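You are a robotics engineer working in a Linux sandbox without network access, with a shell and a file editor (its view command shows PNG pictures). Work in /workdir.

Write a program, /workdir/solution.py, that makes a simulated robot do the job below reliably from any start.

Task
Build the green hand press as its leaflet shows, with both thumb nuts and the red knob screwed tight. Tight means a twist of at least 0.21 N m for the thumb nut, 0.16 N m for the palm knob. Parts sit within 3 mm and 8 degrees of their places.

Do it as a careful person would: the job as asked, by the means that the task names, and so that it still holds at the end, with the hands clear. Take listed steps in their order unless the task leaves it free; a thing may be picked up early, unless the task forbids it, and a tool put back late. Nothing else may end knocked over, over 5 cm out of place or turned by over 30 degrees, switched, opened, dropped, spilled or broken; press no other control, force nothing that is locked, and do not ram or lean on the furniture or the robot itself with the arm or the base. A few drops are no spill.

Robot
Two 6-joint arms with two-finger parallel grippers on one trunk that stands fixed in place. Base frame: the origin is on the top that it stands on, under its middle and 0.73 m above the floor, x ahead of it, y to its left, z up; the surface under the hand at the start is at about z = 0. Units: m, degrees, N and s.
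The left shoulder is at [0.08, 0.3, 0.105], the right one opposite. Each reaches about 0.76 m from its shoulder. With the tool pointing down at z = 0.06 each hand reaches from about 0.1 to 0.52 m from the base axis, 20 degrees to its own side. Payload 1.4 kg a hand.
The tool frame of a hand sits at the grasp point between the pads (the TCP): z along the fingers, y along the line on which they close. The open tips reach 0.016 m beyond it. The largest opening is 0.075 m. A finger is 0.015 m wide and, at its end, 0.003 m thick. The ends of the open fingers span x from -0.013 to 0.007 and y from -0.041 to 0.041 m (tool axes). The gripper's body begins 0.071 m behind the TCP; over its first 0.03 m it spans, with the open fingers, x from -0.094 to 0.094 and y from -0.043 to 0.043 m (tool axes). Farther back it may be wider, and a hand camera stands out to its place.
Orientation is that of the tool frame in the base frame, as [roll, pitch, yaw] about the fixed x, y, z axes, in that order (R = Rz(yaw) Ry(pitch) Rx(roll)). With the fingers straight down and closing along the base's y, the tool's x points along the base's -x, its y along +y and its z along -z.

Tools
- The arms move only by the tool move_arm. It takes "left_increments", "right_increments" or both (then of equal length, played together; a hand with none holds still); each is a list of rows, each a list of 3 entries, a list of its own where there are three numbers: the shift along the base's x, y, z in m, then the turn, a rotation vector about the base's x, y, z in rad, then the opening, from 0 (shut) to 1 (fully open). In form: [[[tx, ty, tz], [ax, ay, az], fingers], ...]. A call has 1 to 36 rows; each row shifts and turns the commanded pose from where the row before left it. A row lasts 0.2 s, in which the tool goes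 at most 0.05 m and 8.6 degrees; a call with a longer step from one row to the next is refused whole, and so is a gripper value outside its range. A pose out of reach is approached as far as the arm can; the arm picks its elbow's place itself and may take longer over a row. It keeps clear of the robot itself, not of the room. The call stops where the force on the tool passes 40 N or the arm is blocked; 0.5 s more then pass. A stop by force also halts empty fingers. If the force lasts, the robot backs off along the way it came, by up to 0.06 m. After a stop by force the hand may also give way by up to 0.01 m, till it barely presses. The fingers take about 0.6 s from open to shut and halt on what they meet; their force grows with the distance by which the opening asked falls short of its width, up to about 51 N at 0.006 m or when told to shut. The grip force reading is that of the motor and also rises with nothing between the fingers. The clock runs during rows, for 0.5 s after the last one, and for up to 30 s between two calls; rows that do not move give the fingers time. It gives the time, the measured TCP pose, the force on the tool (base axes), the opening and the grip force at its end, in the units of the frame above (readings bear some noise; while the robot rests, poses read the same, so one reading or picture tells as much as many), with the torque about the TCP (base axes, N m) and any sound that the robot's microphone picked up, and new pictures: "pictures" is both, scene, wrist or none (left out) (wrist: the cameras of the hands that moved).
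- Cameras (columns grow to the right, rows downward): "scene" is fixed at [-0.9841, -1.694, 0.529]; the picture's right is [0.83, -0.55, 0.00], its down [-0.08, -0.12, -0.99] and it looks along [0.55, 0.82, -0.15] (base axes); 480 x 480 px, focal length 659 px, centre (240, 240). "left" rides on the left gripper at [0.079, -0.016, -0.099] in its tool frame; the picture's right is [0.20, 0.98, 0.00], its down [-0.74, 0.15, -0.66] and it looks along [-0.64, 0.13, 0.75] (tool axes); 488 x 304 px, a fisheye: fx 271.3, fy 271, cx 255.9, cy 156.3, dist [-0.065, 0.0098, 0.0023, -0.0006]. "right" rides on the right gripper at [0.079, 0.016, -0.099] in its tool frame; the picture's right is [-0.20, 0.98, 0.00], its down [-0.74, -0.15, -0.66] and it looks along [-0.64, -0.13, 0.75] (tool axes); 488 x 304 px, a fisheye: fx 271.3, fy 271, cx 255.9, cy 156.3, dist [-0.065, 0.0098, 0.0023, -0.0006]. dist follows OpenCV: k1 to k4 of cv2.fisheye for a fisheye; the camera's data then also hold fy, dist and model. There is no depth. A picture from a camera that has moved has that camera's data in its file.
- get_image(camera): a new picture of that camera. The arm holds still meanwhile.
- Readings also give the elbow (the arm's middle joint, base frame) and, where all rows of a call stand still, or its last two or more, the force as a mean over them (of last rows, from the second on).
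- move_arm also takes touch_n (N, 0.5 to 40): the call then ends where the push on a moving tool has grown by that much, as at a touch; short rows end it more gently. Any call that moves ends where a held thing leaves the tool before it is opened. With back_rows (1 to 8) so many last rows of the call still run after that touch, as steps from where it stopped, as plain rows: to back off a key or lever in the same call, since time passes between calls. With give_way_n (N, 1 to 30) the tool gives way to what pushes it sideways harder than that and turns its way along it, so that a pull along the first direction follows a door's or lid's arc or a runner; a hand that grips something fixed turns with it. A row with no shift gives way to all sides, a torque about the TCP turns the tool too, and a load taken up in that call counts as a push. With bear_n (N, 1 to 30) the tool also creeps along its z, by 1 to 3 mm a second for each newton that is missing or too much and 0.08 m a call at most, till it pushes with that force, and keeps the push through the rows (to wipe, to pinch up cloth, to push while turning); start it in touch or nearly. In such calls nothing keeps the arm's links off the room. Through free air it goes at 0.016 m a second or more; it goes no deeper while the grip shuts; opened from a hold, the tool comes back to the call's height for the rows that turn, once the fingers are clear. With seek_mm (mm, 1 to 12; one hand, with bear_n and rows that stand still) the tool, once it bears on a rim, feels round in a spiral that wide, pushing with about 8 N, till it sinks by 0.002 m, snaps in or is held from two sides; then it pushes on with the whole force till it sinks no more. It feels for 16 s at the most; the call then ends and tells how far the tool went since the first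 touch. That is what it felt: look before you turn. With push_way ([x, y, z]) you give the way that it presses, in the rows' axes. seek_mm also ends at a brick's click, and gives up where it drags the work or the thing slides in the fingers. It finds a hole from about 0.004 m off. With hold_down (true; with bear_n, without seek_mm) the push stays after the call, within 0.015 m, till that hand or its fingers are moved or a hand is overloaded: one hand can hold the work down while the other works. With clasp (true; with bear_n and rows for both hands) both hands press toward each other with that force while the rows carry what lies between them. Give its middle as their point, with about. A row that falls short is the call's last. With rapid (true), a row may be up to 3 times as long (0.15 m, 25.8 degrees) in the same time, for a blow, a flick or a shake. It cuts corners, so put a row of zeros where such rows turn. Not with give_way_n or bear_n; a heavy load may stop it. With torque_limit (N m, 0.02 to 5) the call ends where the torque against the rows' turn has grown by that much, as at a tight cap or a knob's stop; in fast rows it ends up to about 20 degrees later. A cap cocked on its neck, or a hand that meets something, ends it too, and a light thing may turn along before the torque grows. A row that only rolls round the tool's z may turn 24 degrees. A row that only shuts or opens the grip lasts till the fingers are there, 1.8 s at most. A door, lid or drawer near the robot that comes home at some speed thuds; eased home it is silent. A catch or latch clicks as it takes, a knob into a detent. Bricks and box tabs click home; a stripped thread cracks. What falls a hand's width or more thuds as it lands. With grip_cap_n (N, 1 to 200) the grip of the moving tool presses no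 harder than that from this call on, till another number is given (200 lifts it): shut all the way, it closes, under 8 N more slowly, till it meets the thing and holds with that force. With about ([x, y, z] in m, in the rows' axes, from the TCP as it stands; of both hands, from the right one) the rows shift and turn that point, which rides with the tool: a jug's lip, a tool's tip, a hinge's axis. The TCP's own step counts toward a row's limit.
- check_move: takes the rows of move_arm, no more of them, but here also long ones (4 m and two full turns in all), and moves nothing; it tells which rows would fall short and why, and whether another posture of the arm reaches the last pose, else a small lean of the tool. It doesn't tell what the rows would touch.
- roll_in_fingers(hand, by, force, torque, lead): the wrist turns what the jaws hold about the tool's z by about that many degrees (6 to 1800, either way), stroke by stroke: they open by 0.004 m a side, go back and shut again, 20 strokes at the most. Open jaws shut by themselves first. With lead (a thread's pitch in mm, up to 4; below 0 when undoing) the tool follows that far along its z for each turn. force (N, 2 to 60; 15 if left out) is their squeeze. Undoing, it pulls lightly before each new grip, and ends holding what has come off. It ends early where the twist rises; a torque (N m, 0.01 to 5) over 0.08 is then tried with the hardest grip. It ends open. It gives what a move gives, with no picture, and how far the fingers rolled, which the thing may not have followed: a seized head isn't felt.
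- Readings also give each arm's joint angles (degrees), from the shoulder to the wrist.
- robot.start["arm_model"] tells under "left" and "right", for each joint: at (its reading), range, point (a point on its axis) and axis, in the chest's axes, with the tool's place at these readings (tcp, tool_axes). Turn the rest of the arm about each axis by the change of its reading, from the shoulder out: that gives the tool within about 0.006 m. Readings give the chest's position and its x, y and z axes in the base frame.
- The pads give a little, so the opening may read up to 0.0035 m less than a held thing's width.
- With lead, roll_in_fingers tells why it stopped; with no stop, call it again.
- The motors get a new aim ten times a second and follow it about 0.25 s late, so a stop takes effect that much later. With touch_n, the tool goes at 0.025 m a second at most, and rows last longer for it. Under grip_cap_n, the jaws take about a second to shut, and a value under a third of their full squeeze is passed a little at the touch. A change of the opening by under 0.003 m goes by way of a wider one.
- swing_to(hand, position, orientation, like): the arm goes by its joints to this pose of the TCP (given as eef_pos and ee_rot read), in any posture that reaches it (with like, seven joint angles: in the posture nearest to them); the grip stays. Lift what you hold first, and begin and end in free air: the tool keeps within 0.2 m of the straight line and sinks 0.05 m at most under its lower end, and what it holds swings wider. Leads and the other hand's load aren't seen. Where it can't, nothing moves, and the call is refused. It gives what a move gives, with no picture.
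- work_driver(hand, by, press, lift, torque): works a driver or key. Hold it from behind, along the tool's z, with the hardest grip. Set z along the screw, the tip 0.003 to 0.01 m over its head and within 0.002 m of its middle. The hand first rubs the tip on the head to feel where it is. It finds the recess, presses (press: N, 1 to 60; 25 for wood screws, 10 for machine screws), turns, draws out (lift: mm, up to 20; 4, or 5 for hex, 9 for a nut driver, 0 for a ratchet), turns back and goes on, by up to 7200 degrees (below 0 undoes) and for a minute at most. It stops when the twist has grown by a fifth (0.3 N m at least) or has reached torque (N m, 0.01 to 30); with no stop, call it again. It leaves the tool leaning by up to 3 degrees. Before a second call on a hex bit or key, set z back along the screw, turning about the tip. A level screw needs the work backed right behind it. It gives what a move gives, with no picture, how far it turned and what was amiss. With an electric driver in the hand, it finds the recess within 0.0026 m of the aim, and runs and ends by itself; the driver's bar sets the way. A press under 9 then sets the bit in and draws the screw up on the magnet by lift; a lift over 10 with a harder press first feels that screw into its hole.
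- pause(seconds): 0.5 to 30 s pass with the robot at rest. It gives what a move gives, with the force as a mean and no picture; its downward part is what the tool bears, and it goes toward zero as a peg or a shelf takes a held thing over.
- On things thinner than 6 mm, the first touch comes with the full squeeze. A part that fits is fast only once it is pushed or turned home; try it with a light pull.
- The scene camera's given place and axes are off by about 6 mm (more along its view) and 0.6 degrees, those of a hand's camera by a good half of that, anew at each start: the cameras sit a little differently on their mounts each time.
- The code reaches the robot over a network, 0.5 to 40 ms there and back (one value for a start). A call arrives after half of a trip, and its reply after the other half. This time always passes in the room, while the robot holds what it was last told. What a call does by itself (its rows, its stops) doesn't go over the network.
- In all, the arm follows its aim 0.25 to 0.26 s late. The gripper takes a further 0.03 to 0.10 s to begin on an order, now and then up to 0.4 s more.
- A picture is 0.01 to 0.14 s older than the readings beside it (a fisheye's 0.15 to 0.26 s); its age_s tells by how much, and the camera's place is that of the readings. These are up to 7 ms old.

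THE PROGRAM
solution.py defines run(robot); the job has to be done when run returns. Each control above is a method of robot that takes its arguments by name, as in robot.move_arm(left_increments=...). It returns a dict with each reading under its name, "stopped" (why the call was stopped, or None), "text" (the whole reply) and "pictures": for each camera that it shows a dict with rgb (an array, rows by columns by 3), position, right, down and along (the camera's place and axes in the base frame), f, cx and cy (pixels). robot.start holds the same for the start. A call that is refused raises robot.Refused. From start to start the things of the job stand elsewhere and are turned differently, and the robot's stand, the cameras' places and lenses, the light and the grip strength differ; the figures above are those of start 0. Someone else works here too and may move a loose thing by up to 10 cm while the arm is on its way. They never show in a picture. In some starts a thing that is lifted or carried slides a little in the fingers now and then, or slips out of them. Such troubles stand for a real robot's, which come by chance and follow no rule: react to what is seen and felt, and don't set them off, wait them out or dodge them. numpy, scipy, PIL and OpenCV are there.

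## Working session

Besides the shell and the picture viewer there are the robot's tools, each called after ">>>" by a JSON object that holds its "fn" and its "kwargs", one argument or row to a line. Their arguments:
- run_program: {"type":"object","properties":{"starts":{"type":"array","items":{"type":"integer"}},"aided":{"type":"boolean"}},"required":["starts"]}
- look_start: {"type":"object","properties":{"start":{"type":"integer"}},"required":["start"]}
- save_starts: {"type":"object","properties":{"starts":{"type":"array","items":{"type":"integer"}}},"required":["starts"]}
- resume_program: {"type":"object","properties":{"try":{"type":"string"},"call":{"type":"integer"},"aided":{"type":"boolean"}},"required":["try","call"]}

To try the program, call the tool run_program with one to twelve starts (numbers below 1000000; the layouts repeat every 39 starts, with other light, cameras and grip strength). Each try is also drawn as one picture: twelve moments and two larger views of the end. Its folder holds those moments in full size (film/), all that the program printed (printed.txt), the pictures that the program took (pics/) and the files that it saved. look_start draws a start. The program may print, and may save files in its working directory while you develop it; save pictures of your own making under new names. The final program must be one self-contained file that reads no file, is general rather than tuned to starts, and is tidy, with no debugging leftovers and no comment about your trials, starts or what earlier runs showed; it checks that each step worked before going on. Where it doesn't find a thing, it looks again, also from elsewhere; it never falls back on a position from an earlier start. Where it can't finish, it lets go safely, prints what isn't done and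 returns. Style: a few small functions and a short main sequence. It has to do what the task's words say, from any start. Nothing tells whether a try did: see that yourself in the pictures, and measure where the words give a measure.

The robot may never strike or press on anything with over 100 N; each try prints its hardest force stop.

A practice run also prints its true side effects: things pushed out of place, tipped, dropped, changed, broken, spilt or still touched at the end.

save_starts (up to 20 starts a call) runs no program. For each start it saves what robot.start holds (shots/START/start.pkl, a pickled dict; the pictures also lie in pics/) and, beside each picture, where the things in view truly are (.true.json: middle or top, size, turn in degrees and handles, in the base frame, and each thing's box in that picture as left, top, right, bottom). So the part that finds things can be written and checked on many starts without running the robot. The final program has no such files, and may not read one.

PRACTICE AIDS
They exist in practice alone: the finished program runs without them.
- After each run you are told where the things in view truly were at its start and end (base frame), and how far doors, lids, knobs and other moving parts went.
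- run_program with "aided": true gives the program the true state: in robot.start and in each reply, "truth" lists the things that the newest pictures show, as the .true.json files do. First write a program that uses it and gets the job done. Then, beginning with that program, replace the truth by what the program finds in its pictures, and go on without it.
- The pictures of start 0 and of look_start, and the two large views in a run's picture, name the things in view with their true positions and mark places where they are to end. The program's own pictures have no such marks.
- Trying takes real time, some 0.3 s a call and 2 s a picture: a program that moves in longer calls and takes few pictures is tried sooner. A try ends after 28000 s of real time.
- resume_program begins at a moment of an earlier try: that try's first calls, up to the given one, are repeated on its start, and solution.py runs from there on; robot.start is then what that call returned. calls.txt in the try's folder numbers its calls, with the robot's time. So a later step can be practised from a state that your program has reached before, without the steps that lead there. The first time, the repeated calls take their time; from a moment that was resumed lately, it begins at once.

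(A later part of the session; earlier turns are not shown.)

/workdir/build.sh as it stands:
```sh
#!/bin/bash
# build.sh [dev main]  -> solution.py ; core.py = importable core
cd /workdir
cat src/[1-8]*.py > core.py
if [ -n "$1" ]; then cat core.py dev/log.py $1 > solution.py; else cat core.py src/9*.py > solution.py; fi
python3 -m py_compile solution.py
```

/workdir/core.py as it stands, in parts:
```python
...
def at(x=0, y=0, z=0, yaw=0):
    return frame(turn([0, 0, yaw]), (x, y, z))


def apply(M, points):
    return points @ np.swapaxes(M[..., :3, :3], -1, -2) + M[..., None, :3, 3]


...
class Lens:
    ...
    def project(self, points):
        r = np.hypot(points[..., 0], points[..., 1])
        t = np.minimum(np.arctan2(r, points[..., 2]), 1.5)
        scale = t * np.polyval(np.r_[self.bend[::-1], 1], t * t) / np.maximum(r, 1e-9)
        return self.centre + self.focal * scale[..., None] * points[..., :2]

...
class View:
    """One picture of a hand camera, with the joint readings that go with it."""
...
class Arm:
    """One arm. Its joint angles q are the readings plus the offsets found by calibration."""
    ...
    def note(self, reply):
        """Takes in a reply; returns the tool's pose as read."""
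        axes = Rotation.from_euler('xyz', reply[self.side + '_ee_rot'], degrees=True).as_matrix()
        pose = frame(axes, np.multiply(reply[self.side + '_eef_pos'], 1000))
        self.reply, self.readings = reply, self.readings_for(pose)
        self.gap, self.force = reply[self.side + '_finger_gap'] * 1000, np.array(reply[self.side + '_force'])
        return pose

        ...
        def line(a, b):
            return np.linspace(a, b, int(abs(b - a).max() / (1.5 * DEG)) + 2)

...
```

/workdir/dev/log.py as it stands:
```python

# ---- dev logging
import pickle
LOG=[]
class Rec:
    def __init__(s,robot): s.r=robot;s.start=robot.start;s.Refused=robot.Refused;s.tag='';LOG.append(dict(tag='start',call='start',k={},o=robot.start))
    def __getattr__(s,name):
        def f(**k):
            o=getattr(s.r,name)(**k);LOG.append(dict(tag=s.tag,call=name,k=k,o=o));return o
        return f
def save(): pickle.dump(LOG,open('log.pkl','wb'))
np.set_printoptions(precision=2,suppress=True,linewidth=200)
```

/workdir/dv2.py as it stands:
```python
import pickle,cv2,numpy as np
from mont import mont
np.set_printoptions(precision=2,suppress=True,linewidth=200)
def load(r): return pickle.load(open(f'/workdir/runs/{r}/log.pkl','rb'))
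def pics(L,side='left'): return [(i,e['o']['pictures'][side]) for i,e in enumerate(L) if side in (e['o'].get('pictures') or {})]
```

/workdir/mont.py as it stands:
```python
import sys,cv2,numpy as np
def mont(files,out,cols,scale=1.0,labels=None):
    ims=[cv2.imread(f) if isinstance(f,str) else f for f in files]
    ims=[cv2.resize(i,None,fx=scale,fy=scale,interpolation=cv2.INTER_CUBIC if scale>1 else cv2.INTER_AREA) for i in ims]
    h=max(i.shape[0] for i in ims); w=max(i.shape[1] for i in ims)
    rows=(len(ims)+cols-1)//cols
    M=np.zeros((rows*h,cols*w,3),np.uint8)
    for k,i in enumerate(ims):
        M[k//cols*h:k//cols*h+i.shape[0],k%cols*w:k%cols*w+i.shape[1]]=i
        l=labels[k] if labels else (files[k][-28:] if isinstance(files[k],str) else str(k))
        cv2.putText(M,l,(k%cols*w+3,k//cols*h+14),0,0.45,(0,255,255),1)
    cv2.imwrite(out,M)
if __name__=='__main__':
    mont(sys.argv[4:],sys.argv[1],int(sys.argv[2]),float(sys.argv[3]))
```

View /workdir/tmp/m1.png

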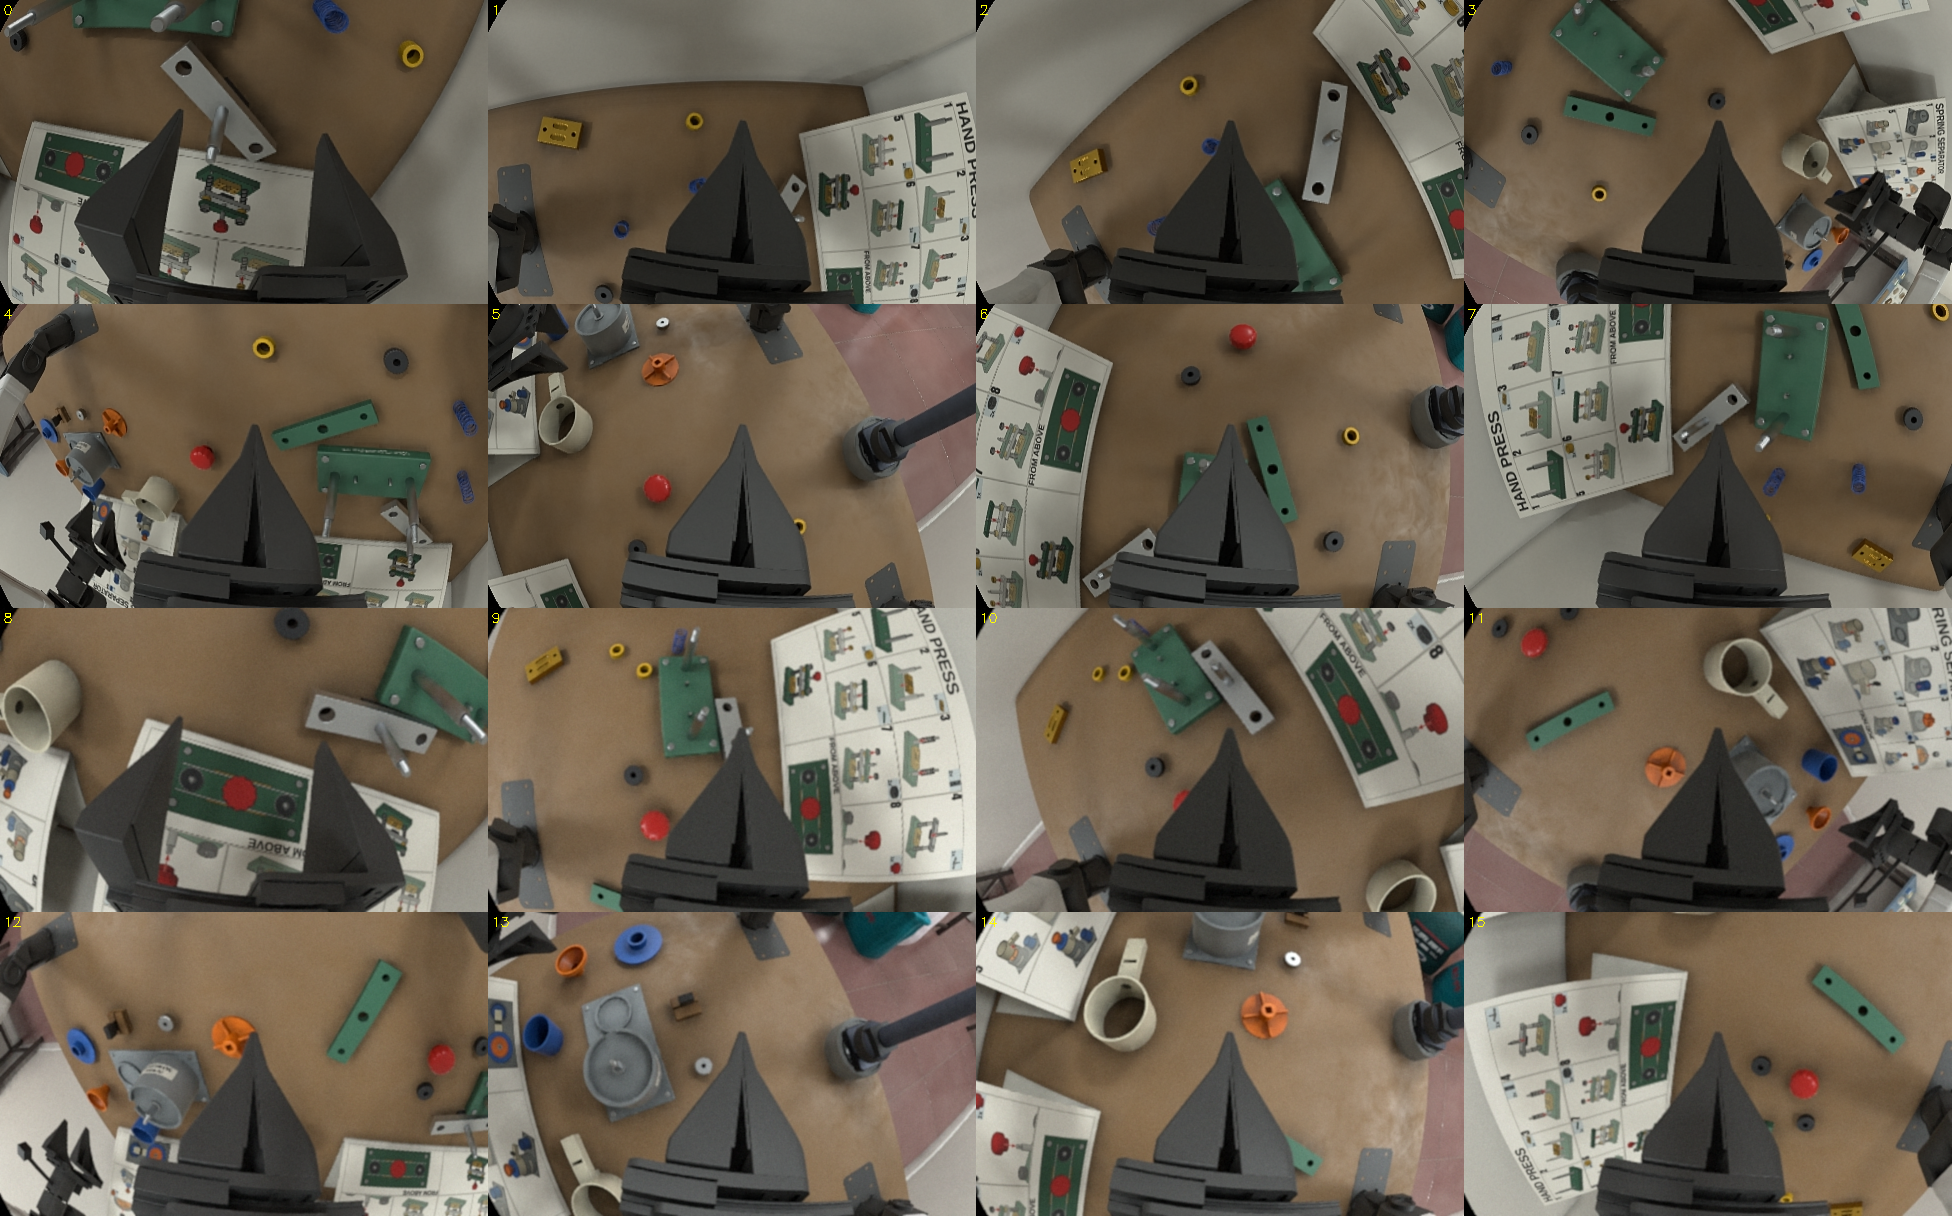

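>>> {"fn": "run_program", "kwargs": {
  "starts": [3,5,7,9,12,13,20,21,24,34],
  "aided": true
}}

```text
start 3: the program ran to its end; ended at 34 s after 31 calls; force stops 0; side effects: none; picture: runs/009_start3/film.png
truly, at the start (base frame, m): brass die middle [0.411, 0.416, 0.008], turned -171.0 degrees; press ram middle [0.455, 0.293, 0.045], turned -108.0 degrees; press bridge middle [0.467, 0.009, 0.006], turned 69.0 degrees; return spring middle [0.258, 0.424, 0.025], turned -34.0 degrees; stop collar middle [0.277, 0.167, 0.006], turned 154.0 degrees; return spring middle [0.247, 0.296, 0.025], turned 141.0 degrees; stop collar middle [0.157, 0.193, 0.006], turned -45.0 degrees; thumb nut middle [0.426, 0.164, 0.007], turned 12.0 degrees; thumb nut middle [0.294, 0.028, 0.007], turned -142.0 degrees; palm knob middle [0.293, -0.115, 0.015], turned 149.0 degrees; separator drum middle [0.455, -0.254, 0.031], turned -86.0 degrees; orange rotor middle [0.273, -0.262, 0.013], turned -70.0 degrees; rotor nut middle [0.243, -0.357, 0.007], turned 90.0 degrees; catch cup middle [0.468, -0.482, 0.028], turned 90.0 degrees; gate rest middle [0.238, -0.452, 0.007], turned 0.0 degrees; hand press leaflet middle [0.626, 0.162, 0.133], turned -93.0 degrees
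truly, at the end (base frame, m): brass die middle [0.411, 0.416, 0.008], turned -171.0 degrees; press ram middle [0.455, 0.293, 0.045], turned -108.0 degrees; press bridge middle [0.467, 0.009, 0.006], turned 69.0 degrees; return spring middle [0.258, 0.424, 0.025], turned -34.0 degrees; stop collar middle [0.277, 0.167, 0.006], turned 154.0 degrees; return spring middle [0.247, 0.296, 0.025], turned 141.0 degrees; stop collar middle [0.157, 0.193, 0.006], turned -45.0 degrees; thumb nut middle [0.426, 0.164, 0.007], turned 12.0 degrees; thumb nut middle [0.294, 0.028, 0.007], turned -142.0 degrees; palm knob middle [0.293, -0.115, 0.015], turned 149.0 degrees; separator drum middle [0.455, -0.254, 0.031], turned -86.0 degrees; orange rotor middle [0.273, -0.262, 0.013], turned -70.0 degrees; rotor nut middle [0.243, -0.357, 0.007], turned 90.0 degrees; catch cup middle [0.468, -0.482, 0.028], turned 90.0 degrees; gate rest middle [0.238, -0.452, 0.007], turned 0.0 degrees; spring separator leaflet middle [0.632, -0.422, 0.133], turned -90.0 degrees

start 5: the program ran to its end; ended at 34 s after 31 calls; force stops 0; side effects: none; picture: runs/009_start5/film.png
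truly, at the start (base frame, m): brass die middle [0.267, -0.069, 0.008], turned -153.0 degrees; press ram middle [0.531, 0.391, 0.045], turned -180.0 degrees; press bridge middle [0.185, 0.184, 0.006], turned -173.0 degrees; return spring middle [0.36, 0.413, 0.025], turned 36.0 degrees; stop collar middle [0.436, 0.017, 0.006], turned -60.0 degrees; return spring middle [0.3, 0.355, 0.025], turned -60.0 degrees; stop collar middle [0.375, 0.233, 0.006], turned -48.0 degrees; thumb nut middle [0.37, -0.206, 0.007], turned 92.0 degrees; thumb nut middle [0.414, 0.081, 0.007], turned 23.0 degrees; palm knob middle [0.276, 0.296, 0.015], turned 47.0 degrees; separator drum middle [0.455, -0.304, 0.031], turned -86.0 degrees; orange rotor middle [0.273, -0.312, 0.013], turned -70.0 degrees; rotor nut middle [0.243, -0.407, 0.007], turned 90.0 degrees; catch cup middle [0.468, -0.532, 0.028], turned 90.0 degrees; hand press leaflet middle [0.608, 0.112, 0.133], turned -85.0 degrees; spring separator leaflet middle [0.632, -0.472, 0.133], turned -90.0 degrees
truly, at the end (base frame, m): brass die middle [0.267, -0.069, 0.008], turned -153.0 degrees; press ram middle [0.531, 0.391, 0.045], turned -180.0 degrees; press bridge middle [0.185, 0.184, 0.006], turned -173.0 degrees; stop collar middle [0.436, 0.017, 0.006], turned -60.0 degrees; return spring middle [0.3, 0.355, 0.025], turned -60.0 degrees; stop collar middle [0.375, 0.233, 0.006], turned -48.0 degrees; thumb nut middle [0.37, -0.206, 0.007], turned 92.0 degrees; thumb nut middle [0.414, 0.081, 0.007], turned 23.0 degrees; palm knob middle [0.276, 0.296, 0.015], turned 47.0 degrees; separator drum middle [0.455, -0.304, 0.031], turned -86.0 degrees; orange rotor middle [0.273, -0.312, 0.013], turned -70.0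 degrees; rotor nut middle [0.243, -0.407, 0.007], turned 90.0 degrees; catch cup middle [0.468, -0.532, 0.028], turned 90.0 degrees; spring separator leaflet middle [0.632, -0.472, 0.133], turned -90.0 degrees; gate rest middle [0.238, -0.502, 0.007], turned 0.0 degrees; hand press leaflet middle [0.608, 0.112, 0.133], turned -85.0 degrees

start 7: the program ran to its end; ended at 35 s after 31 calls; force stops 0; side effects: none; picture: runs/009_start7/film.png
truly, at the start (base frame, m): brass die middle [0.23, 0.089, 0.008], turned -78.0 degrees; press ram middle [0.155, 0.362, 0.045], turned -85.0 degrees; press bridge middle [0.444, -0.059, 0.006], turned 36.0 degrees; return spring middle [0.45, 0.231, 0.025], turned 141.0 degrees; stop collar middle [0.236, 0.363, 0.006], turned 94.0 degrees; return spring middle [0.403, 0.294, 0.025], turned -103.0 degrees; stop collar middle [0.45, 0.143, 0.006], turned -69.0 degrees; thumb nut middle [0.491, 0.357, 0.007], turned 57.0 degrees; thumb nut middle [0.354, 0.075, 0.007], turned -157.0 degrees; palm knob middle [0.246, 0.199, 0.015], turned 45.0 degrees; separator drum middle [0.455, -0.254, 0.031], turned -86.0 degrees; orange rotor middle [0.273, -0.262, 0.013], turned -70.0 degrees; rotor nut middle [0.243, -0.357, 0.007], turned 90.0 degrees; catch cup middle [0.468, -0.482, 0.028], turned 90.0 degrees; hand press leaflet middle [0.624, 0.184, 0.133], turned -90.0 degrees; gate rest middle [0.238, -0.452, 0.007], turned 0.0 degrees
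truly, at the end (base frame, m): brass die middle [0.23, 0.089, 0.008], turned -78.0 degrees; press ram middle [0.155, 0.362, 0.045], turned -85.0 degrees; press bridge middle [0.444, -0.059, 0.006], turned 36.0 degrees; return spring middle [0.45, 0.231, 0.025], turned 141.0 degrees; stop collar middle [0.236, 0.363, 0.006], turned 94.0 degrees; return spring middle [0.403, 0.294, 0.025], turned -103.0 degrees; stop collar middle [0.45, 0.143, 0.006], turned -69.0 degrees; thumb nut middle [0.491, 0.357, 0.007], turned 57.0 degrees; thumb nut middle [0.354, 0.075, 0.007], turned -157.0 degrees; palm knob middle [0.246, 0.199, 0.015], turned 45.0 degrees; separator drum middle [0.455, -0.254, 0.031], turned -86.0 degrees; orange rotor middle [0.273, -0.262, 0.013], turned -70.0 degrees; rotor nut middle [0.243, -0.357, 0.007], turned 90.0 degrees; catch cup middle [0.468, -0.482, 0.028], turned 90.0 degrees; gate rest middle [0.238, -0.452, 0.007], turned 0.0 degrees; spring separator leaflet middle [0.632, -0.422, 0.133], turned -90.0 degrees

start 9: the program ran to its end; ended at 34 s after 31 calls; force stops 0; side effects: none; picture: runs/009_start9/film.png
truly, at the start (base frame, m): brass die middle [0.116, 0.122, 0.008], turned -142.0 degrees; press ram middle [0.417, 0.22, 0.045], turned 63.0 degrees; press bridge middle [0.373, -0.02, 0.006], turned -101.0 degrees; return spring middle [0.392, 0.365, 0.025], turned 146.0 degrees; stop collar middle [0.192, 0.13, 0.006], turned 6.0 degrees; return spring middle [0.239, 0.106, 0.025], turned 109.0 degrees; thumb nut middle [0.265, 0.26, 0.007], turned 116.0 degrees; thumb nut middle [0.437, 0.049, 0.007], turned 88.0 degrees; palm knob middle [0.127, 0.031, 0.015], turned 14.0 degrees;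 separator drum middle [0.405, -0.304, 0.031], turned -86.0 degrees; orange rotor middle [0.223, -0.312, 0.013], turned -70.0 degrees; hand press leaflet middle [0.582, 0.138, 0.133], turned -90.0 degrees; spring separator leaflet middle [0.582, -0.472, 0.133], turned -90.0 degrees; catch cup middle [0.418, -0.532, 0.028], turned 90.0 degrees; rotor nut middle [0.193, -0.407, 0.007], turned 90.0 degrees; gate rest middle [0.188, -0.502, 0.007], turned 0.0 degrees
truly, at the end (base frame, m): brass die middle [0.116, 0.122, 0.008], turned -142.0 degrees; press ram middle [0.417, 0.22, 0.045], turned 63.0 degrees; press bridge middle [0.373, -0.02, 0.006], turned -101.0 degrees; return spring middle [0.392, 0.365, 0.025], turned 146.0 degrees; stop collar middle [0.192, 0.13, 0.006], turned 6.0 degrees; return spring middle [0.239, 0.106, 0.025], turned 109.0 degrees; stop collar middle [0.132, 0.211, 0.006], turned 45.0 degrees; thumb nut middle [0.265, 0.26, 0.007], turned 116.0 degrees; thumb nut middle [0.437, 0.049, 0.007], turned 88.0 degrees; palm knob middle [0.127, 0.031, 0.015], turned 14.0 degrees; separator drum middle [0.405, -0.304, 0.031], turned -86.0 degrees; orange rotor middle [0.223, -0.312, 0.013], turned -70.0 degrees; spring separator leaflet middle [0.582, -0.472, 0.133], turned -90.0 degrees; catch cup middle [0.418, -0.532, 0.028], turned 90.0 degrees; rotor nut middle [0.193, -0.407, 0.007], turned 90.0 degrees; hand press leaflet middle [0.582, 0.138, 0.133], turned -90.0 degrees

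start 12: the program ran to its end; ended at 34 s after 31 calls; force stops 0; side effects: none; picture: runs/009_start12/film.png
truly, at the start (base frame, m): brass die middle [0.146, -0.033, 0.008], turned 99.0 degrees; press ram middle [0.373, 0.314, 0.045], turned -14.0 degrees; press bridge middle [0.342, -0.11, 0.006], turned -173.0 degrees; return spring middle [0.408, -0.017, 0.025], turned 28.0 degrees; stop collar middle [0.301, -0.03, 0.006], turned 71.0 degrees; return spring middle [0.123, 0.052, 0.025], turned -149.0 degrees; stop collar middle [0.227, 0.22, 0.006], turned -146.0 degrees; thumb nut middle [0.226, 0.023, 0.007], turned 43.0 degrees; thumb nut middle [0.344, 0.023, 0.007], turned 2.0 degrees; palm knob middle [0.169, 0.259, 0.015], turned 173.0 degrees; separator drum middle [0.405, -0.304, 0.031], turned -86.0 degrees; orange rotor middle [0.223, -0.312, 0.013], turned -70.0 degrees; hand press leaflet middle [0.565, 0.134, 0.133], turned -90.0 degrees; spring separator leaflet middle [0.582, -0.472, 0.133], turned -90.0 degrees; catch cup middle [0.418, -0.532, 0.028], turned 90.0 degrees; rotor nut middle [0.193, -0.407, 0.007], turned 90.0 degrees
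truly, at the end (base frame, m): brass die middle [0.146, -0.033, 0.008], turned 99.0 degrees; press ram middle [0.373, 0.314, 0.045], turned -14.0 degrees; press bridge middle [0.342, -0.11, 0.006], turned -173.0 degrees; return spring middle [0.408, -0.017, 0.025], turned 28.0 degrees; stop collar middle [0.301, -0.03, 0.006], turned 71.0 degrees; return spring middle [0.123, 0.052, 0.025], turned -149.0 degrees; stop collar middle [0.227, 0.22, 0.006], turned -146.0 degrees; thumb nut middle [0.226, 0.023, 0.007], turned 43.0 degrees; thumb nut middle [0.344, 0.023, 0.007], turned 2.0 degrees; palm knob middle [0.169, 0.259, 0.015], turned 173.0 degrees; separator drum middle [0.405, -0.304, 0.031], turned -86.0 degrees; orange rotor middle [0.223, -0.312, 0.013], turned -70.0 degrees; spring separator leaflet middle [0.582, -0.472, 0.133], turned -90.0 degrees; catch cup middle [0.418, -0.532, 0.028], turned 90.0 degrees; hand press leaflet middle [0.565, 0.134, 0.133], turned -90.0 degrees; rotor nut middle [0.193, -0.407, 0.007], turned 90.0 degrees

start 13: the program ran to its end; ended at 35 s after 31 calls; force stops 0; side effects: none; picture: runs/009_start13/film.png
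truly, at the start (base frame, m): brass die middle [0.227, 0.219, 0.008], turned 70.0 degrees; press ram middle [0.394, 0.379, 0.045], turned -20.0 degrees; press bridge middle [0.194, -0.033, 0.006], turned 81.0 degrees; return spring middle [0.411, 0.264, 0.025], turned -117.0 degrees; stop collar middle [0.424, 0.116, 0.006], turned 179.0 degrees; return spring middle [0.371, 0.307, 0.025], turned 7.0 degrees; stop collar middle [0.321, 0.246, 0.006], turned 13.0 degrees; thumb nut middle [0.396, 0.028, 0.007], turned 119.0 degrees; thumb nut middle [0.5, -0.147, 0.007], turned -102.0 degrees; palm knob middle [0.315, 0.031, 0.015], turned -10.0 degrees; separator drum middle [0.455, -0.304, 0.031], turned -86.0 degrees; orange rotor middle [0.273, -0.312, 0.013], turned -70.0 degrees; rotor nut middle [0.243, -0.407, 0.007], turned 90.0 degrees; catch cup middle [0.468, -0.532, 0.028], turned 90.0 degrees; gate rest middle [0.238, -0.502, 0.007], turned 0.0 degrees; spring separator leaflet middle [0.632, -0.472, 0.133], turned -90.0 degrees
truly, at the end (base frame, m): brass die middle [0.227, 0.219, 0.008], turned 70.0 degrees; press ram middle [0.394, 0.379, 0.045], turned -20.0 degrees; press bridge middle [0.194, -0.033, 0.006], turned 81.0 degrees; return spring middle [0.411, 0.264, 0.025], turned -117.0 degrees; stop collar middle [0.424, 0.116, 0.006], turned 179.0 degrees; return spring middle [0.371, 0.307, 0.025], turned 7.0 degrees; stop collar middle [0.321, 0.246, 0.006], turned 13.0 degrees; thumb nut middle [0.396, 0.028, 0.007], turned 119.0 degrees; thumb nut middle [0.5, -0.147, 0.007], turned -102.0 degrees; palm knob middle [0.315, 0.031, 0.015], turned -10.0 degrees; separator drum middle [0.455, -0.304, 0.031], turned -86.0 degrees; orange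 rotor middle [0.273, -0.312, 0.013], turned -70.0 degrees; rotor nut middle [0.243, -0.407, 0.007], turned 90.0 degrees; catch cup middle [0.468, -0.532, 0.028], turned 90.0 degrees; gate rest middle [0.238, -0.502, 0.007], turned 0.0 degrees; spring separator leaflet middle [0.632, -0.472, 0.133], turned -90.0 degrees

start 20: the program ran to its end; ended at 34 s after 31 calls; force stops 0; side effects: none; picture: runs/009_start20/film.png
truly, at the start (base frame, m): brass die middle [0.149, 0.213, 0.008], turned -91.0 degrees; press ram middle [0.238, 0.331, 0.045], turned 105.0 degrees; press bridge middle [0.431, -0.168, 0.006], turned 23.0 degrees; return spring middle [0.318, 0.008, 0.025], turned 15.0 degrees; stop collar middle [0.363, 0.149, 0.006], turned 37.0 degrees; return spring middle [0.23, 0.228, 0.025], turned -140.0 degrees; stop collar middle [0.211, 0.092, 0.006], turned 137.0 degrees; thumb nut middle [0.437, 0.195, 0.007], turned -93.0 degrees; thumb nut middle [0.327, 0.239, 0.007], turned 113.0 degrees; palm knob middle [0.219, 0.149, 0.015], turned 4.0 degrees; separator drum middle [0.405, -0.304, 0.031], turned -86.0 degrees; orange rotor middle [0.223, -0.312, 0.013], turned -70.0 degrees; hand press leaflet middle [0.582, 0.138, 0.133], turned -90.0 degrees; spring separator leaflet middle [0.582, -0.472, 0.133], turned -90.0 degrees; catch cup middle [0.418, -0.532, 0.028], turned 90.0 degrees; rotor nut middle [0.193, -0.407, 0.007], turned 90.0 degrees
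truly, at the end (base frame, m): brass die middle [0.149, 0.213, 0.008], turned -91.0 degrees; press ram middle [0.238, 0.331, 0.045], turned 105.0 degrees; press bridge middle [0.431, -0.168, 0.006], turned 23.0 degrees; return spring middle [0.318, 0.008, 0.025], turned 15.0 degrees; stop collar middle [0.363, 0.149, 0.006], turned 37.0 degrees; return spring middle [0.23, 0.228, 0.025], turned -140.0 degrees; stop collar middle [0.211, 0.092, 0.006], turned 137.0 degrees; thumb nut middle [0.437, 0.195, 0.007], turned -93.0 degrees; thumb nut middle [0.327, 0.239, 0.007], turned 113.0 degrees; palm knob middle [0.219, 0.149, 0.015], turned 4.0 degrees; separator drum middle [0.405, -0.304, 0.031], turned -86.0 degrees; orange rotor middle [0.223, -0.312, 0.013], turned -70.0 degrees; spring separator leaflet middle [0.582, -0.472, 0.133], turned -90.0 degrees; catch cup middle [0.418, -0.532, 0.028], turned 90.0 degrees; rotor nut middle [0.193, -0.407, 0.007], turned 90.0 degrees; hand press leaflet middle [0.582, 0.138, 0.133], turned -90.0 degrees

start 21: the program ran to its end; ended at 34 s after 31 calls; force stops 0; side effects: none; picture: runs/009_start21/film.png
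truly, at the start (base frame, m): brass die middle [0.231, 0.241, 0.008], turned -130.0 degrees; press ram middle [0.369, 0.397, 0.045], turned 164.0 degrees; press bridge middle [0.246, -0.064, 0.006], turned -168.0 degrees; return spring middle [0.161, 0.212, 0.025], turned -120.0 degrees; stop collar middle [0.131, 0.043, 0.006], turned 139.0 degrees; return spring middle [0.252, 0.412, 0.025], turned 4.0 degrees; stop collar middle [0.59, 0.395, 0.006], turned -180.0 degrees; thumb nut middle [0.242, 0.161, 0.007], turned -105.0 degrees; thumb nut middle [0.355, 0.318, 0.007], turned 36.0 degrees; palm knob middle [0.284, 0.034, 0.015], turned 172.0 degrees; separator drum middle [0.455, -0.254, 0.031], turned -86.0 degrees; orange rotor middle [0.273, -0.262, 0.013], turned -70.0 degrees; rotor nut middle [0.243, -0.357, 0.007], turned 90.0 degrees; catch cup middle [0.468, -0.482, 0.028], turned 90.0 degrees; gate rest middle [0.238, -0.452, 0.007], turned 0.0 degrees; hand press leaflet middle [0.61, 0.14, 0.133], turned -91.0 degrees
truly, at the end (base frame, m): brass die middle [0.231, 0.241, 0.008], turned -130.0 degrees; press ram middle [0.369, 0.397, 0.045], turned 164.0 degrees; press bridge middle [0.246, -0.064, 0.006], turned -168.0 degrees; return spring middle [0.161, 0.212, 0.025], turned -120.0 degrees; stop collar middle [0.131, 0.043, 0.006], turned 139.0 degrees; return spring middle [0.252, 0.412, 0.025], turned 4.0 degrees; stop collar middle [0.59, 0.395, 0.006], turned -180.0 degrees; thumb nut middle [0.242, 0.161, 0.007], turned -105.0 degrees; thumb nut middle [0.355, 0.318, 0.007], turned 36.0 degrees; palm knob middle [0.284, 0.034, 0.015], turned 172.0 degrees; separator drum middle [0.455, -0.254, 0.031], turned -86.0 degrees;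 orange rotor middle [0.273, -0.262, 0.013], turned -70.0 degrees; rotor nut middle [0.243, -0.357, 0.007], turned 90.0 degrees; catch cup middle [0.468, -0.482, 0.028], turned 90.0 degrees; gate rest middle [0.238, -0.452, 0.007], turned 0.0 degrees; spring separator leaflet middle [0.632, -0.422, 0.133], turned -90.0 degrees

start 24: the program ran to its end; ended at 34 s after 31 calls; force stops 0; side effects: none; picture: runs/009_start24/film.png
truly, at the start (base frame, m): brass die middle [0.451, 0.292, 0.008], turned 167.0 degrees; press ram middle [0.392, 0.46, 0.045], turned -101.0 degrees; press bridge middle [0.439, 0.101, 0.006], turned -43.0 degrees; stop collar middle [0.288, 0.204, 0.006], turned -160.0 degrees; return spring middle [0.29, 0.249, 0.025], turned 159.0 degrees; thumb nut middle [0.299, 0.145, 0.007], turned -47.0 degrees; thumb nut middle [0.209, 0.184, 0.007], turned -109.0 degrees; palm knob middle [0.314, 0.068, 0.015], turned -132.0 degrees; catch cup middle [0.468, -0.382, 0.028], turned 90.0 degrees; separator drum middle [0.455, -0.154, 0.031], turned -86.0 degrees; rotor nut middle [0.243, -0.257, 0.007], turned 90.0 degrees; gate rest middle [0.238, -0.352, 0.007], turned 0.0 degrees; feed hopper middle [0.398, -0.487, 0.023], turned 90.0 degrees; orange rotor middle [0.273, -0.162, 0.013], turned -70.0 degrees; hand press leaflet middle [0.626, 0.272, 0.133], turned -90.0 degrees; spring separator leaflet middle [0.632, -0.322, 0.133], turned -90.0 degrees
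truly, at the end (base frame, m): brass die middle [0.451, 0.292, 0.008], turned 167.0 degrees; press ram middle [0.392, 0.46, 0.045], turned -101.0 degrees; press bridge middle [0.439, 0.101, 0.006], turned -43.0 degrees; return spring middle [0.104, 0.427, 0.025], turned -118.0 degrees; stop collar middle [0.288, 0.204, 0.006], turned -160.0 degrees; return spring middle [0.29, 0.249, 0.025], turned 159.0 degrees; stop collar middle [0.179, 0.533, 0.006], turned -116.0 degrees; thumb nut middle [0.299, 0.145, 0.007], turned -47.0 degrees; thumb nut middle [0.209, 0.184, 0.007], turned -109.0 degrees; palm knob middle [0.314, 0.068, 0.015], turned -132.0 degrees; catch cup middle [0.468, -0.382, 0.028], turned 90.0 degrees; separator drum middle [0.455, -0.154, 0.031], turned -86.0 degrees; rotor nut middle [0.243, -0.257, 0.007], turned 90.0 degrees; gate rest middle [0.238, -0.352, 0.007], turned 0.0 degrees; feed hopper middle [0.398, -0.487, 0.023], turned 90.0 degrees; orange rotor middle [0.273, -0.162, 0.013], turned -70.0 degrees

start 34: the program ran to its end; ended at 34 s after 31 calls; force stops 0; side effects: none; picture: runs/009_start34/film.png
truly, at the start (base frame, m): brass die middle [0.238, 0.312, 0.008], turned 25.0 degrees; press ram middle [0.451, 0.556, 0.045], turned 53.0 degrees; press bridge middle [0.38, 0.209, 0.006], turned 176.0 degrees; return spring middle [0.238, 0.611, 0.025], turned -157.0 degrees; stop collar middle [0.346, 0.288, 0.006], turned -142.0 degrees; return spring middle [0.243, 0.563, 0.025], turned 36.0 degrees; thumb nut middle [0.293, 0.459, 0.007], turned -123.0 degrees; thumb nut middle [0.183, 0.193, 0.007], turned 14.0 degrees; catch cup middle [0.468, -0.282, 0.028], turned 90.0 degrees;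 feed hopper middle [0.398, -0.387, 0.023], turned 90.0 degrees; gate rest middle [0.238, -0.252, 0.007], turned 0.0 degrees; spring separator leaflet middle [0.632, -0.222, 0.133], turned -90.0 degrees; rotor nut middle [0.243, -0.157, 0.007], turned 90.0 degrees; hand press leaflet middle [0.632, 0.388, 0.133], turned -90.0 degrees; separator drum middle [0.455, -0.054, 0.031], turned -86.0 degrees; orange rotor middle [0.273, -0.062, 0.013], turned -70.0 degrees
truly, at the end (base frame, m): brass die middle [0.238, 0.312, 0.008], turned 25.0 degrees; press ram middle [0.451, 0.556, 0.045], turned 53.0 degrees; press bridge middle [0.38, 0.209, 0.006], turned 176.0 degrees; return spring middle [0.238, 0.611, 0.025], turned -157.0 degrees; stop collar middle [0.346, 0.288, 0.006], turned -142.0 degrees; return spring middle [0.243, 0.563, 0.025], turned 36.0 degrees; stop collar middle [0.051, 0.506, 0.006], turned -92.0 degrees; thumb nut middle [0.293, 0.459, 0.007], turned -123.0 degrees; thumb nut middle [0.183, 0.193, 0.007], turned 14.0 degrees; palm knob middle [0.114, 0.46, 0.015], turned 139.0 degrees; catch cup middle [0.468, -0.282, 0.028], turned 90.0 degrees; feed hopper middle [0.398, -0.387, 0.023], turned 90.0 degrees; gate rest middle [0.238, -0.252, 0.007], turned 0.0 degrees; spring separator leaflet middle [0.632, -0.222, 0.133], turned -90.0 degrees; rotor nut middle [0.243, -0.157, 0.007], turned 90.0 degrees; separator drum middle [0.455, -0.054, 0.031], turned -86.0 degrees
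```

```bash
cd /workdir
export OMP_NUM_THREADS=1; cat >> dv2.py <<'EOF'
import glob,core
class Fake:
    def __init__(s,L): s.start=L[0]['o']
SURV=['008_start0','008_start6']+[f'009_start{k}' for k in(3,5,7,9,12,13,20,21,24,34)]
def views(L,arm=None,side='left'):
    arm=arm or core.Arm(Fake(L),side,None);V=[]
    for i,e in enumerate(L):
        if side+'_eef_pos' in e['o']: arm.note(e['o'])
        if side in (e['o'].get('pictures') or {}):
            v=core.View(arm,e['o']['pictures'][side]);v.i=i;v.tag=e['tag'];v.truth=e['o'].get('truth');V.append(v)
    return arm,V
def truth(L):
    th={}
    for e in L:
        t=e['o'].get('truth') or []
        for x in (t['things'] if isinstance(t,dict) else t): th[(x['name'],tuple(x['centre']))]=x
    return list(th.values())
def ortho(v,z=0,res=2,x=(0,700),y=(-300,850)):
    X,Y=np.meshgrid(np.arange(x[1],x[0],-res),np.arange(y[1],y[0],-res),indexing='ij')
    uv=v.lens.project(core.apply(core.inv(v.pose),np.stack([X,Y,X*0+z],-1).astype(float))).astype(np.float32)
    return cv2.remap(v.rgb,uv,None,cv2.INTER_LINEAR)
EOF
python3 - <<'EOF'
from dv2 import *
ims=[]
for r in SURV[2:]:
    L=load(r);arm,V=views(L);ims+=[V[k].rgb[:,:,::-1] for k in(4,10)]
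print(str(V[-1].truth)[:300])
mont(ims,'tmp/m1.png',4)
EOF
```

```text
[{'name': 'brass die', 'centre': [0.238, 0.312, 0.008], 'size': [0.068, 0.036, 0.016], 'yaw': 25.0, 'tilt': 0, 'foot_top_z': [0.0, 0.016]}, {'name': 'press ram', 'centre': [0.451, 0.556, 0.045], 'size': [0.14, 0.032, 0.089], 'yaw': 53.0, 'tilt': 0, 'foot_top_z': [0.0, 0.089]}, {'name': 'press bridge
```

View /workdir/tmp/m1.png

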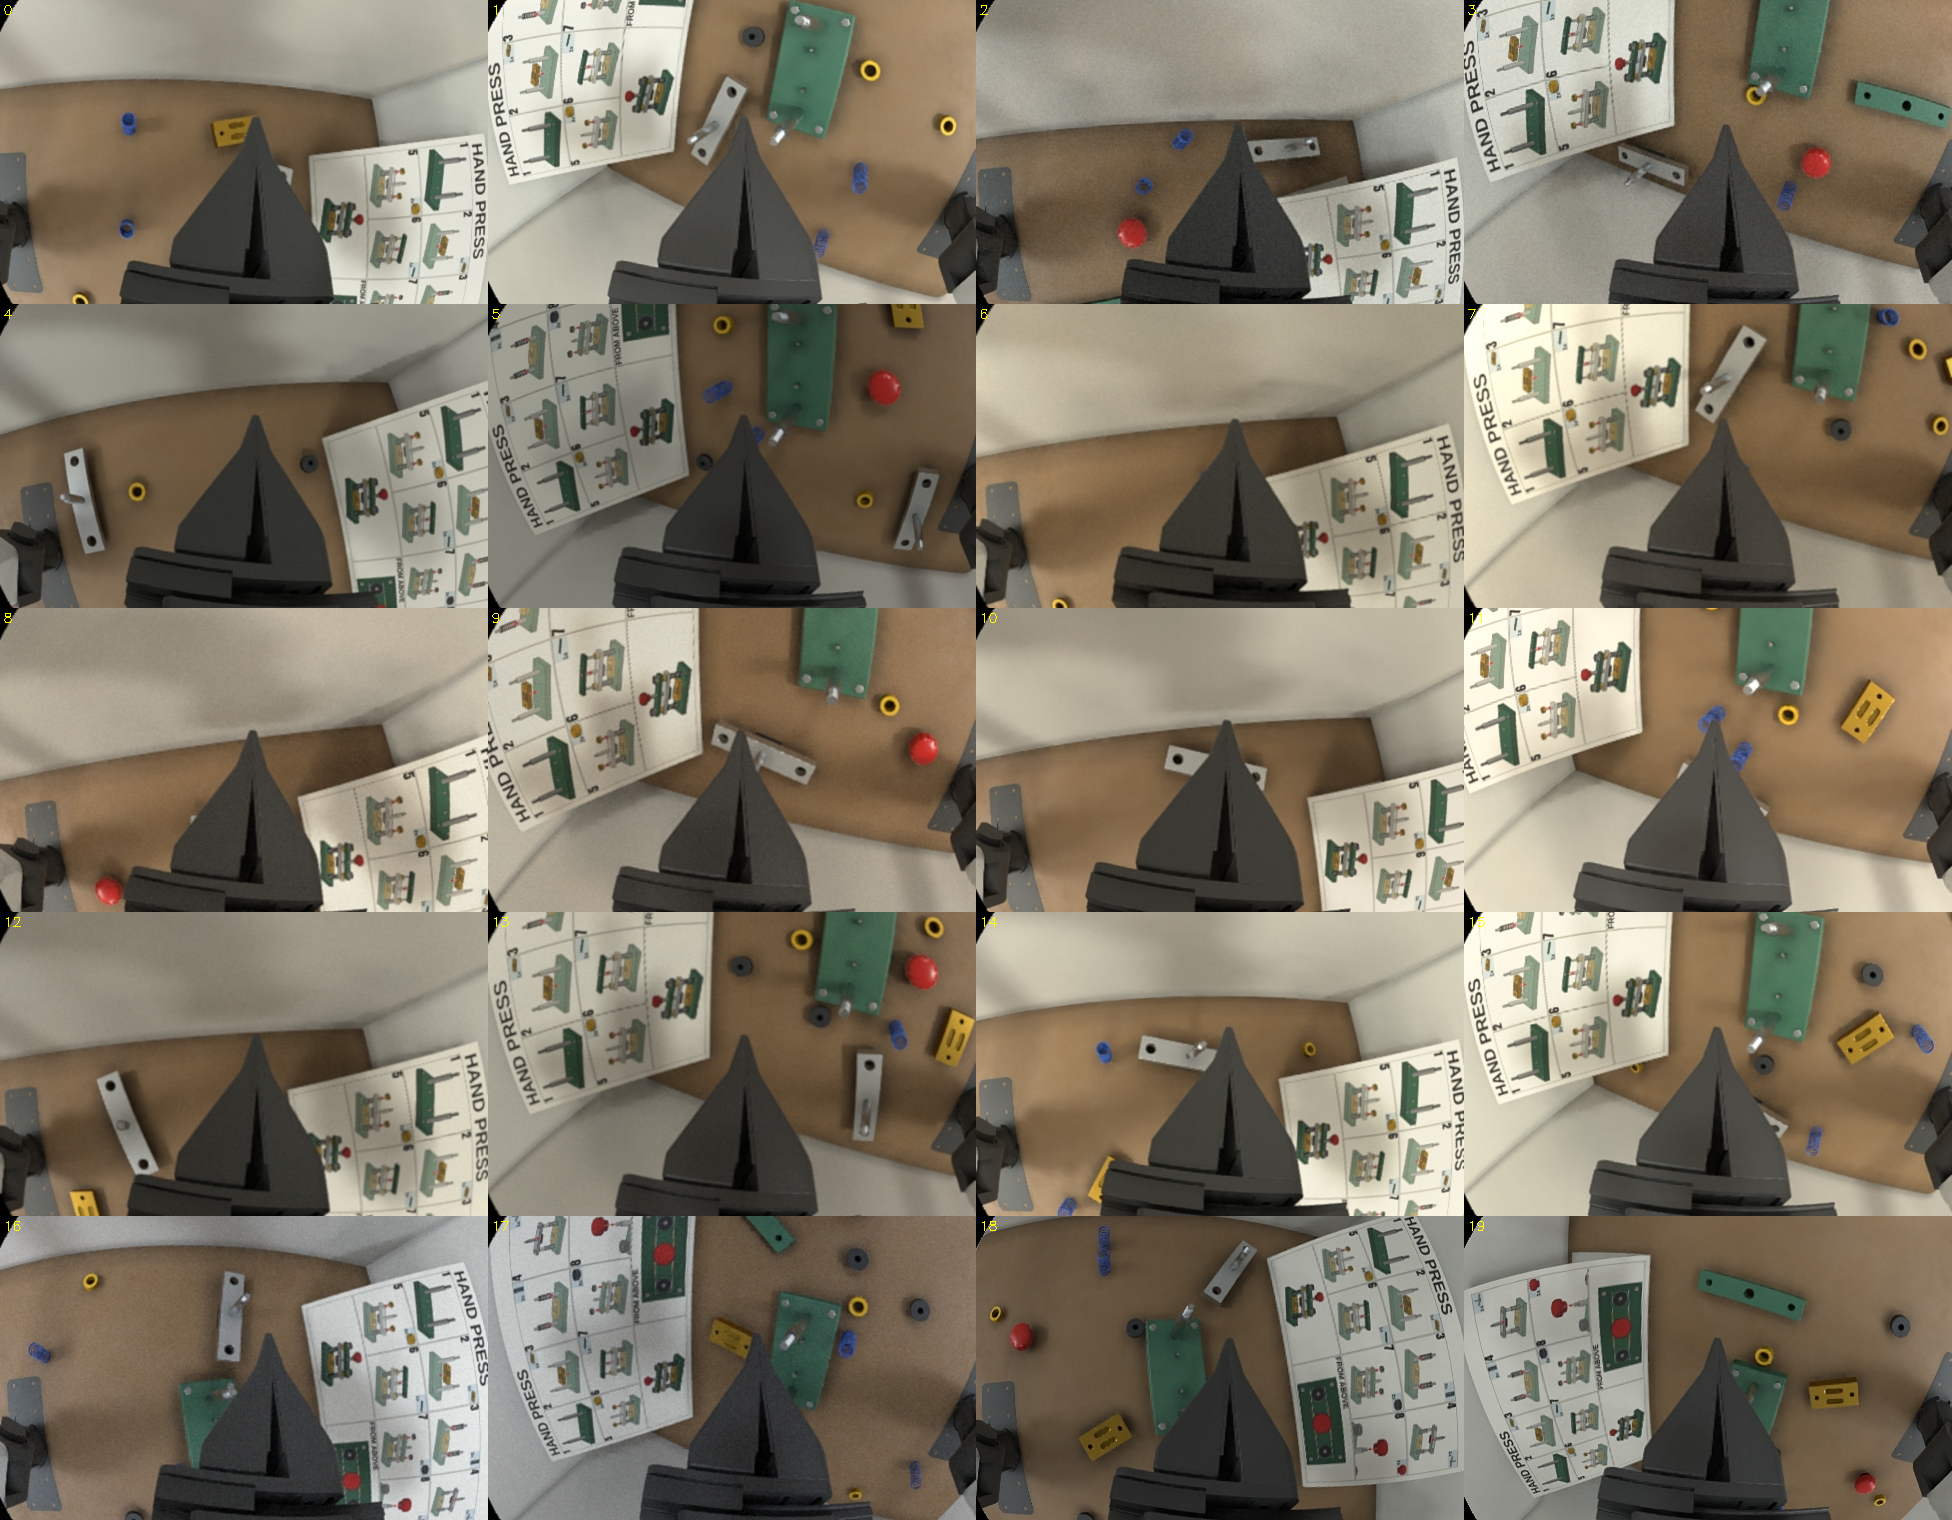

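```bash
cd /workdir && export OMP_NUM_THREADS=1; cat > col.py <<'EOF'
from dv2 import *
from core import *
ims=[]
for r in SURV:
    L=load(r);arm,V=views(L);V=V[4:]
    px=np.concatenate([ortho(v,res=5,x=(150,450),y=(0,400)).reshape(-1,3) for v in V]).astype(float);px=px[px.sum(1)>0]
    lg=np.log(px+4);u=lg[:,0]-lg[:,1];w=lg[:,1]-lg[:,2];k=(u>.1)&(w>.1);t=np.median(u[k]),np.median(w[k])
    px=np.concatenate([cv2.GaussianBlur(v.rgb,(0,0),.8).reshape(-1,3) for v in V]);lg=np.log(px+4.);u=lg[:,0]-lg[:,1]-t[0];w=lg[:,1]-lg[:,2]-t[1]
    X=np.clip((u+1.3)*100,0,299).astype(int);Y=np.clip((1.5-w)*100,0,299).astype(int);H=np.zeros((300,300));np.add.at(H,(Y,X),1);C=np.zeros((300,300,3));np.add.at(C,(Y,X),px)
    C=C/np.maximum(H,1)[...,None];C=C/np.maximum(C.max(2,keepdims=True),1)*np.clip(np.log1p(H)/7,0,1)[...,None]**.5*255
    im=cv2.resize(C[:,:,::-1].astype(np.uint8),None,fx=1.6,fy=1.6)
    for g in np.arange(-1,1.6,.5):
        cv2.line(im,(int((g+1.3)*160),0),(int((g+1.3)*160),480),(70,70,70));cv2.line(im,(0,int((1.5-g)*160)),(480,int((1.5-g)*160)),(70,70,70))
    ims.append(im);print(r,np.array(t))
mont(ims,'tmp/m1.png',4)
EOF
python3 col.py
```

```text
008_start0 [0.19 0.31]
008_start6 [0.19 0.28]
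009_start3 [0.18 0.28]
009_start5 [0.18 0.28]
009_start7 [0.2  0.31]
009_start9 [0.23 0.36]
009_start12 [0.23 0.33]
009_start13 [0.22 0.32]
009_start20 [0.22 0.33]
009_start21 [0.21 0.33]
009_start24 [0.17 0.22]
009_start34 [0.18 0.27]
```

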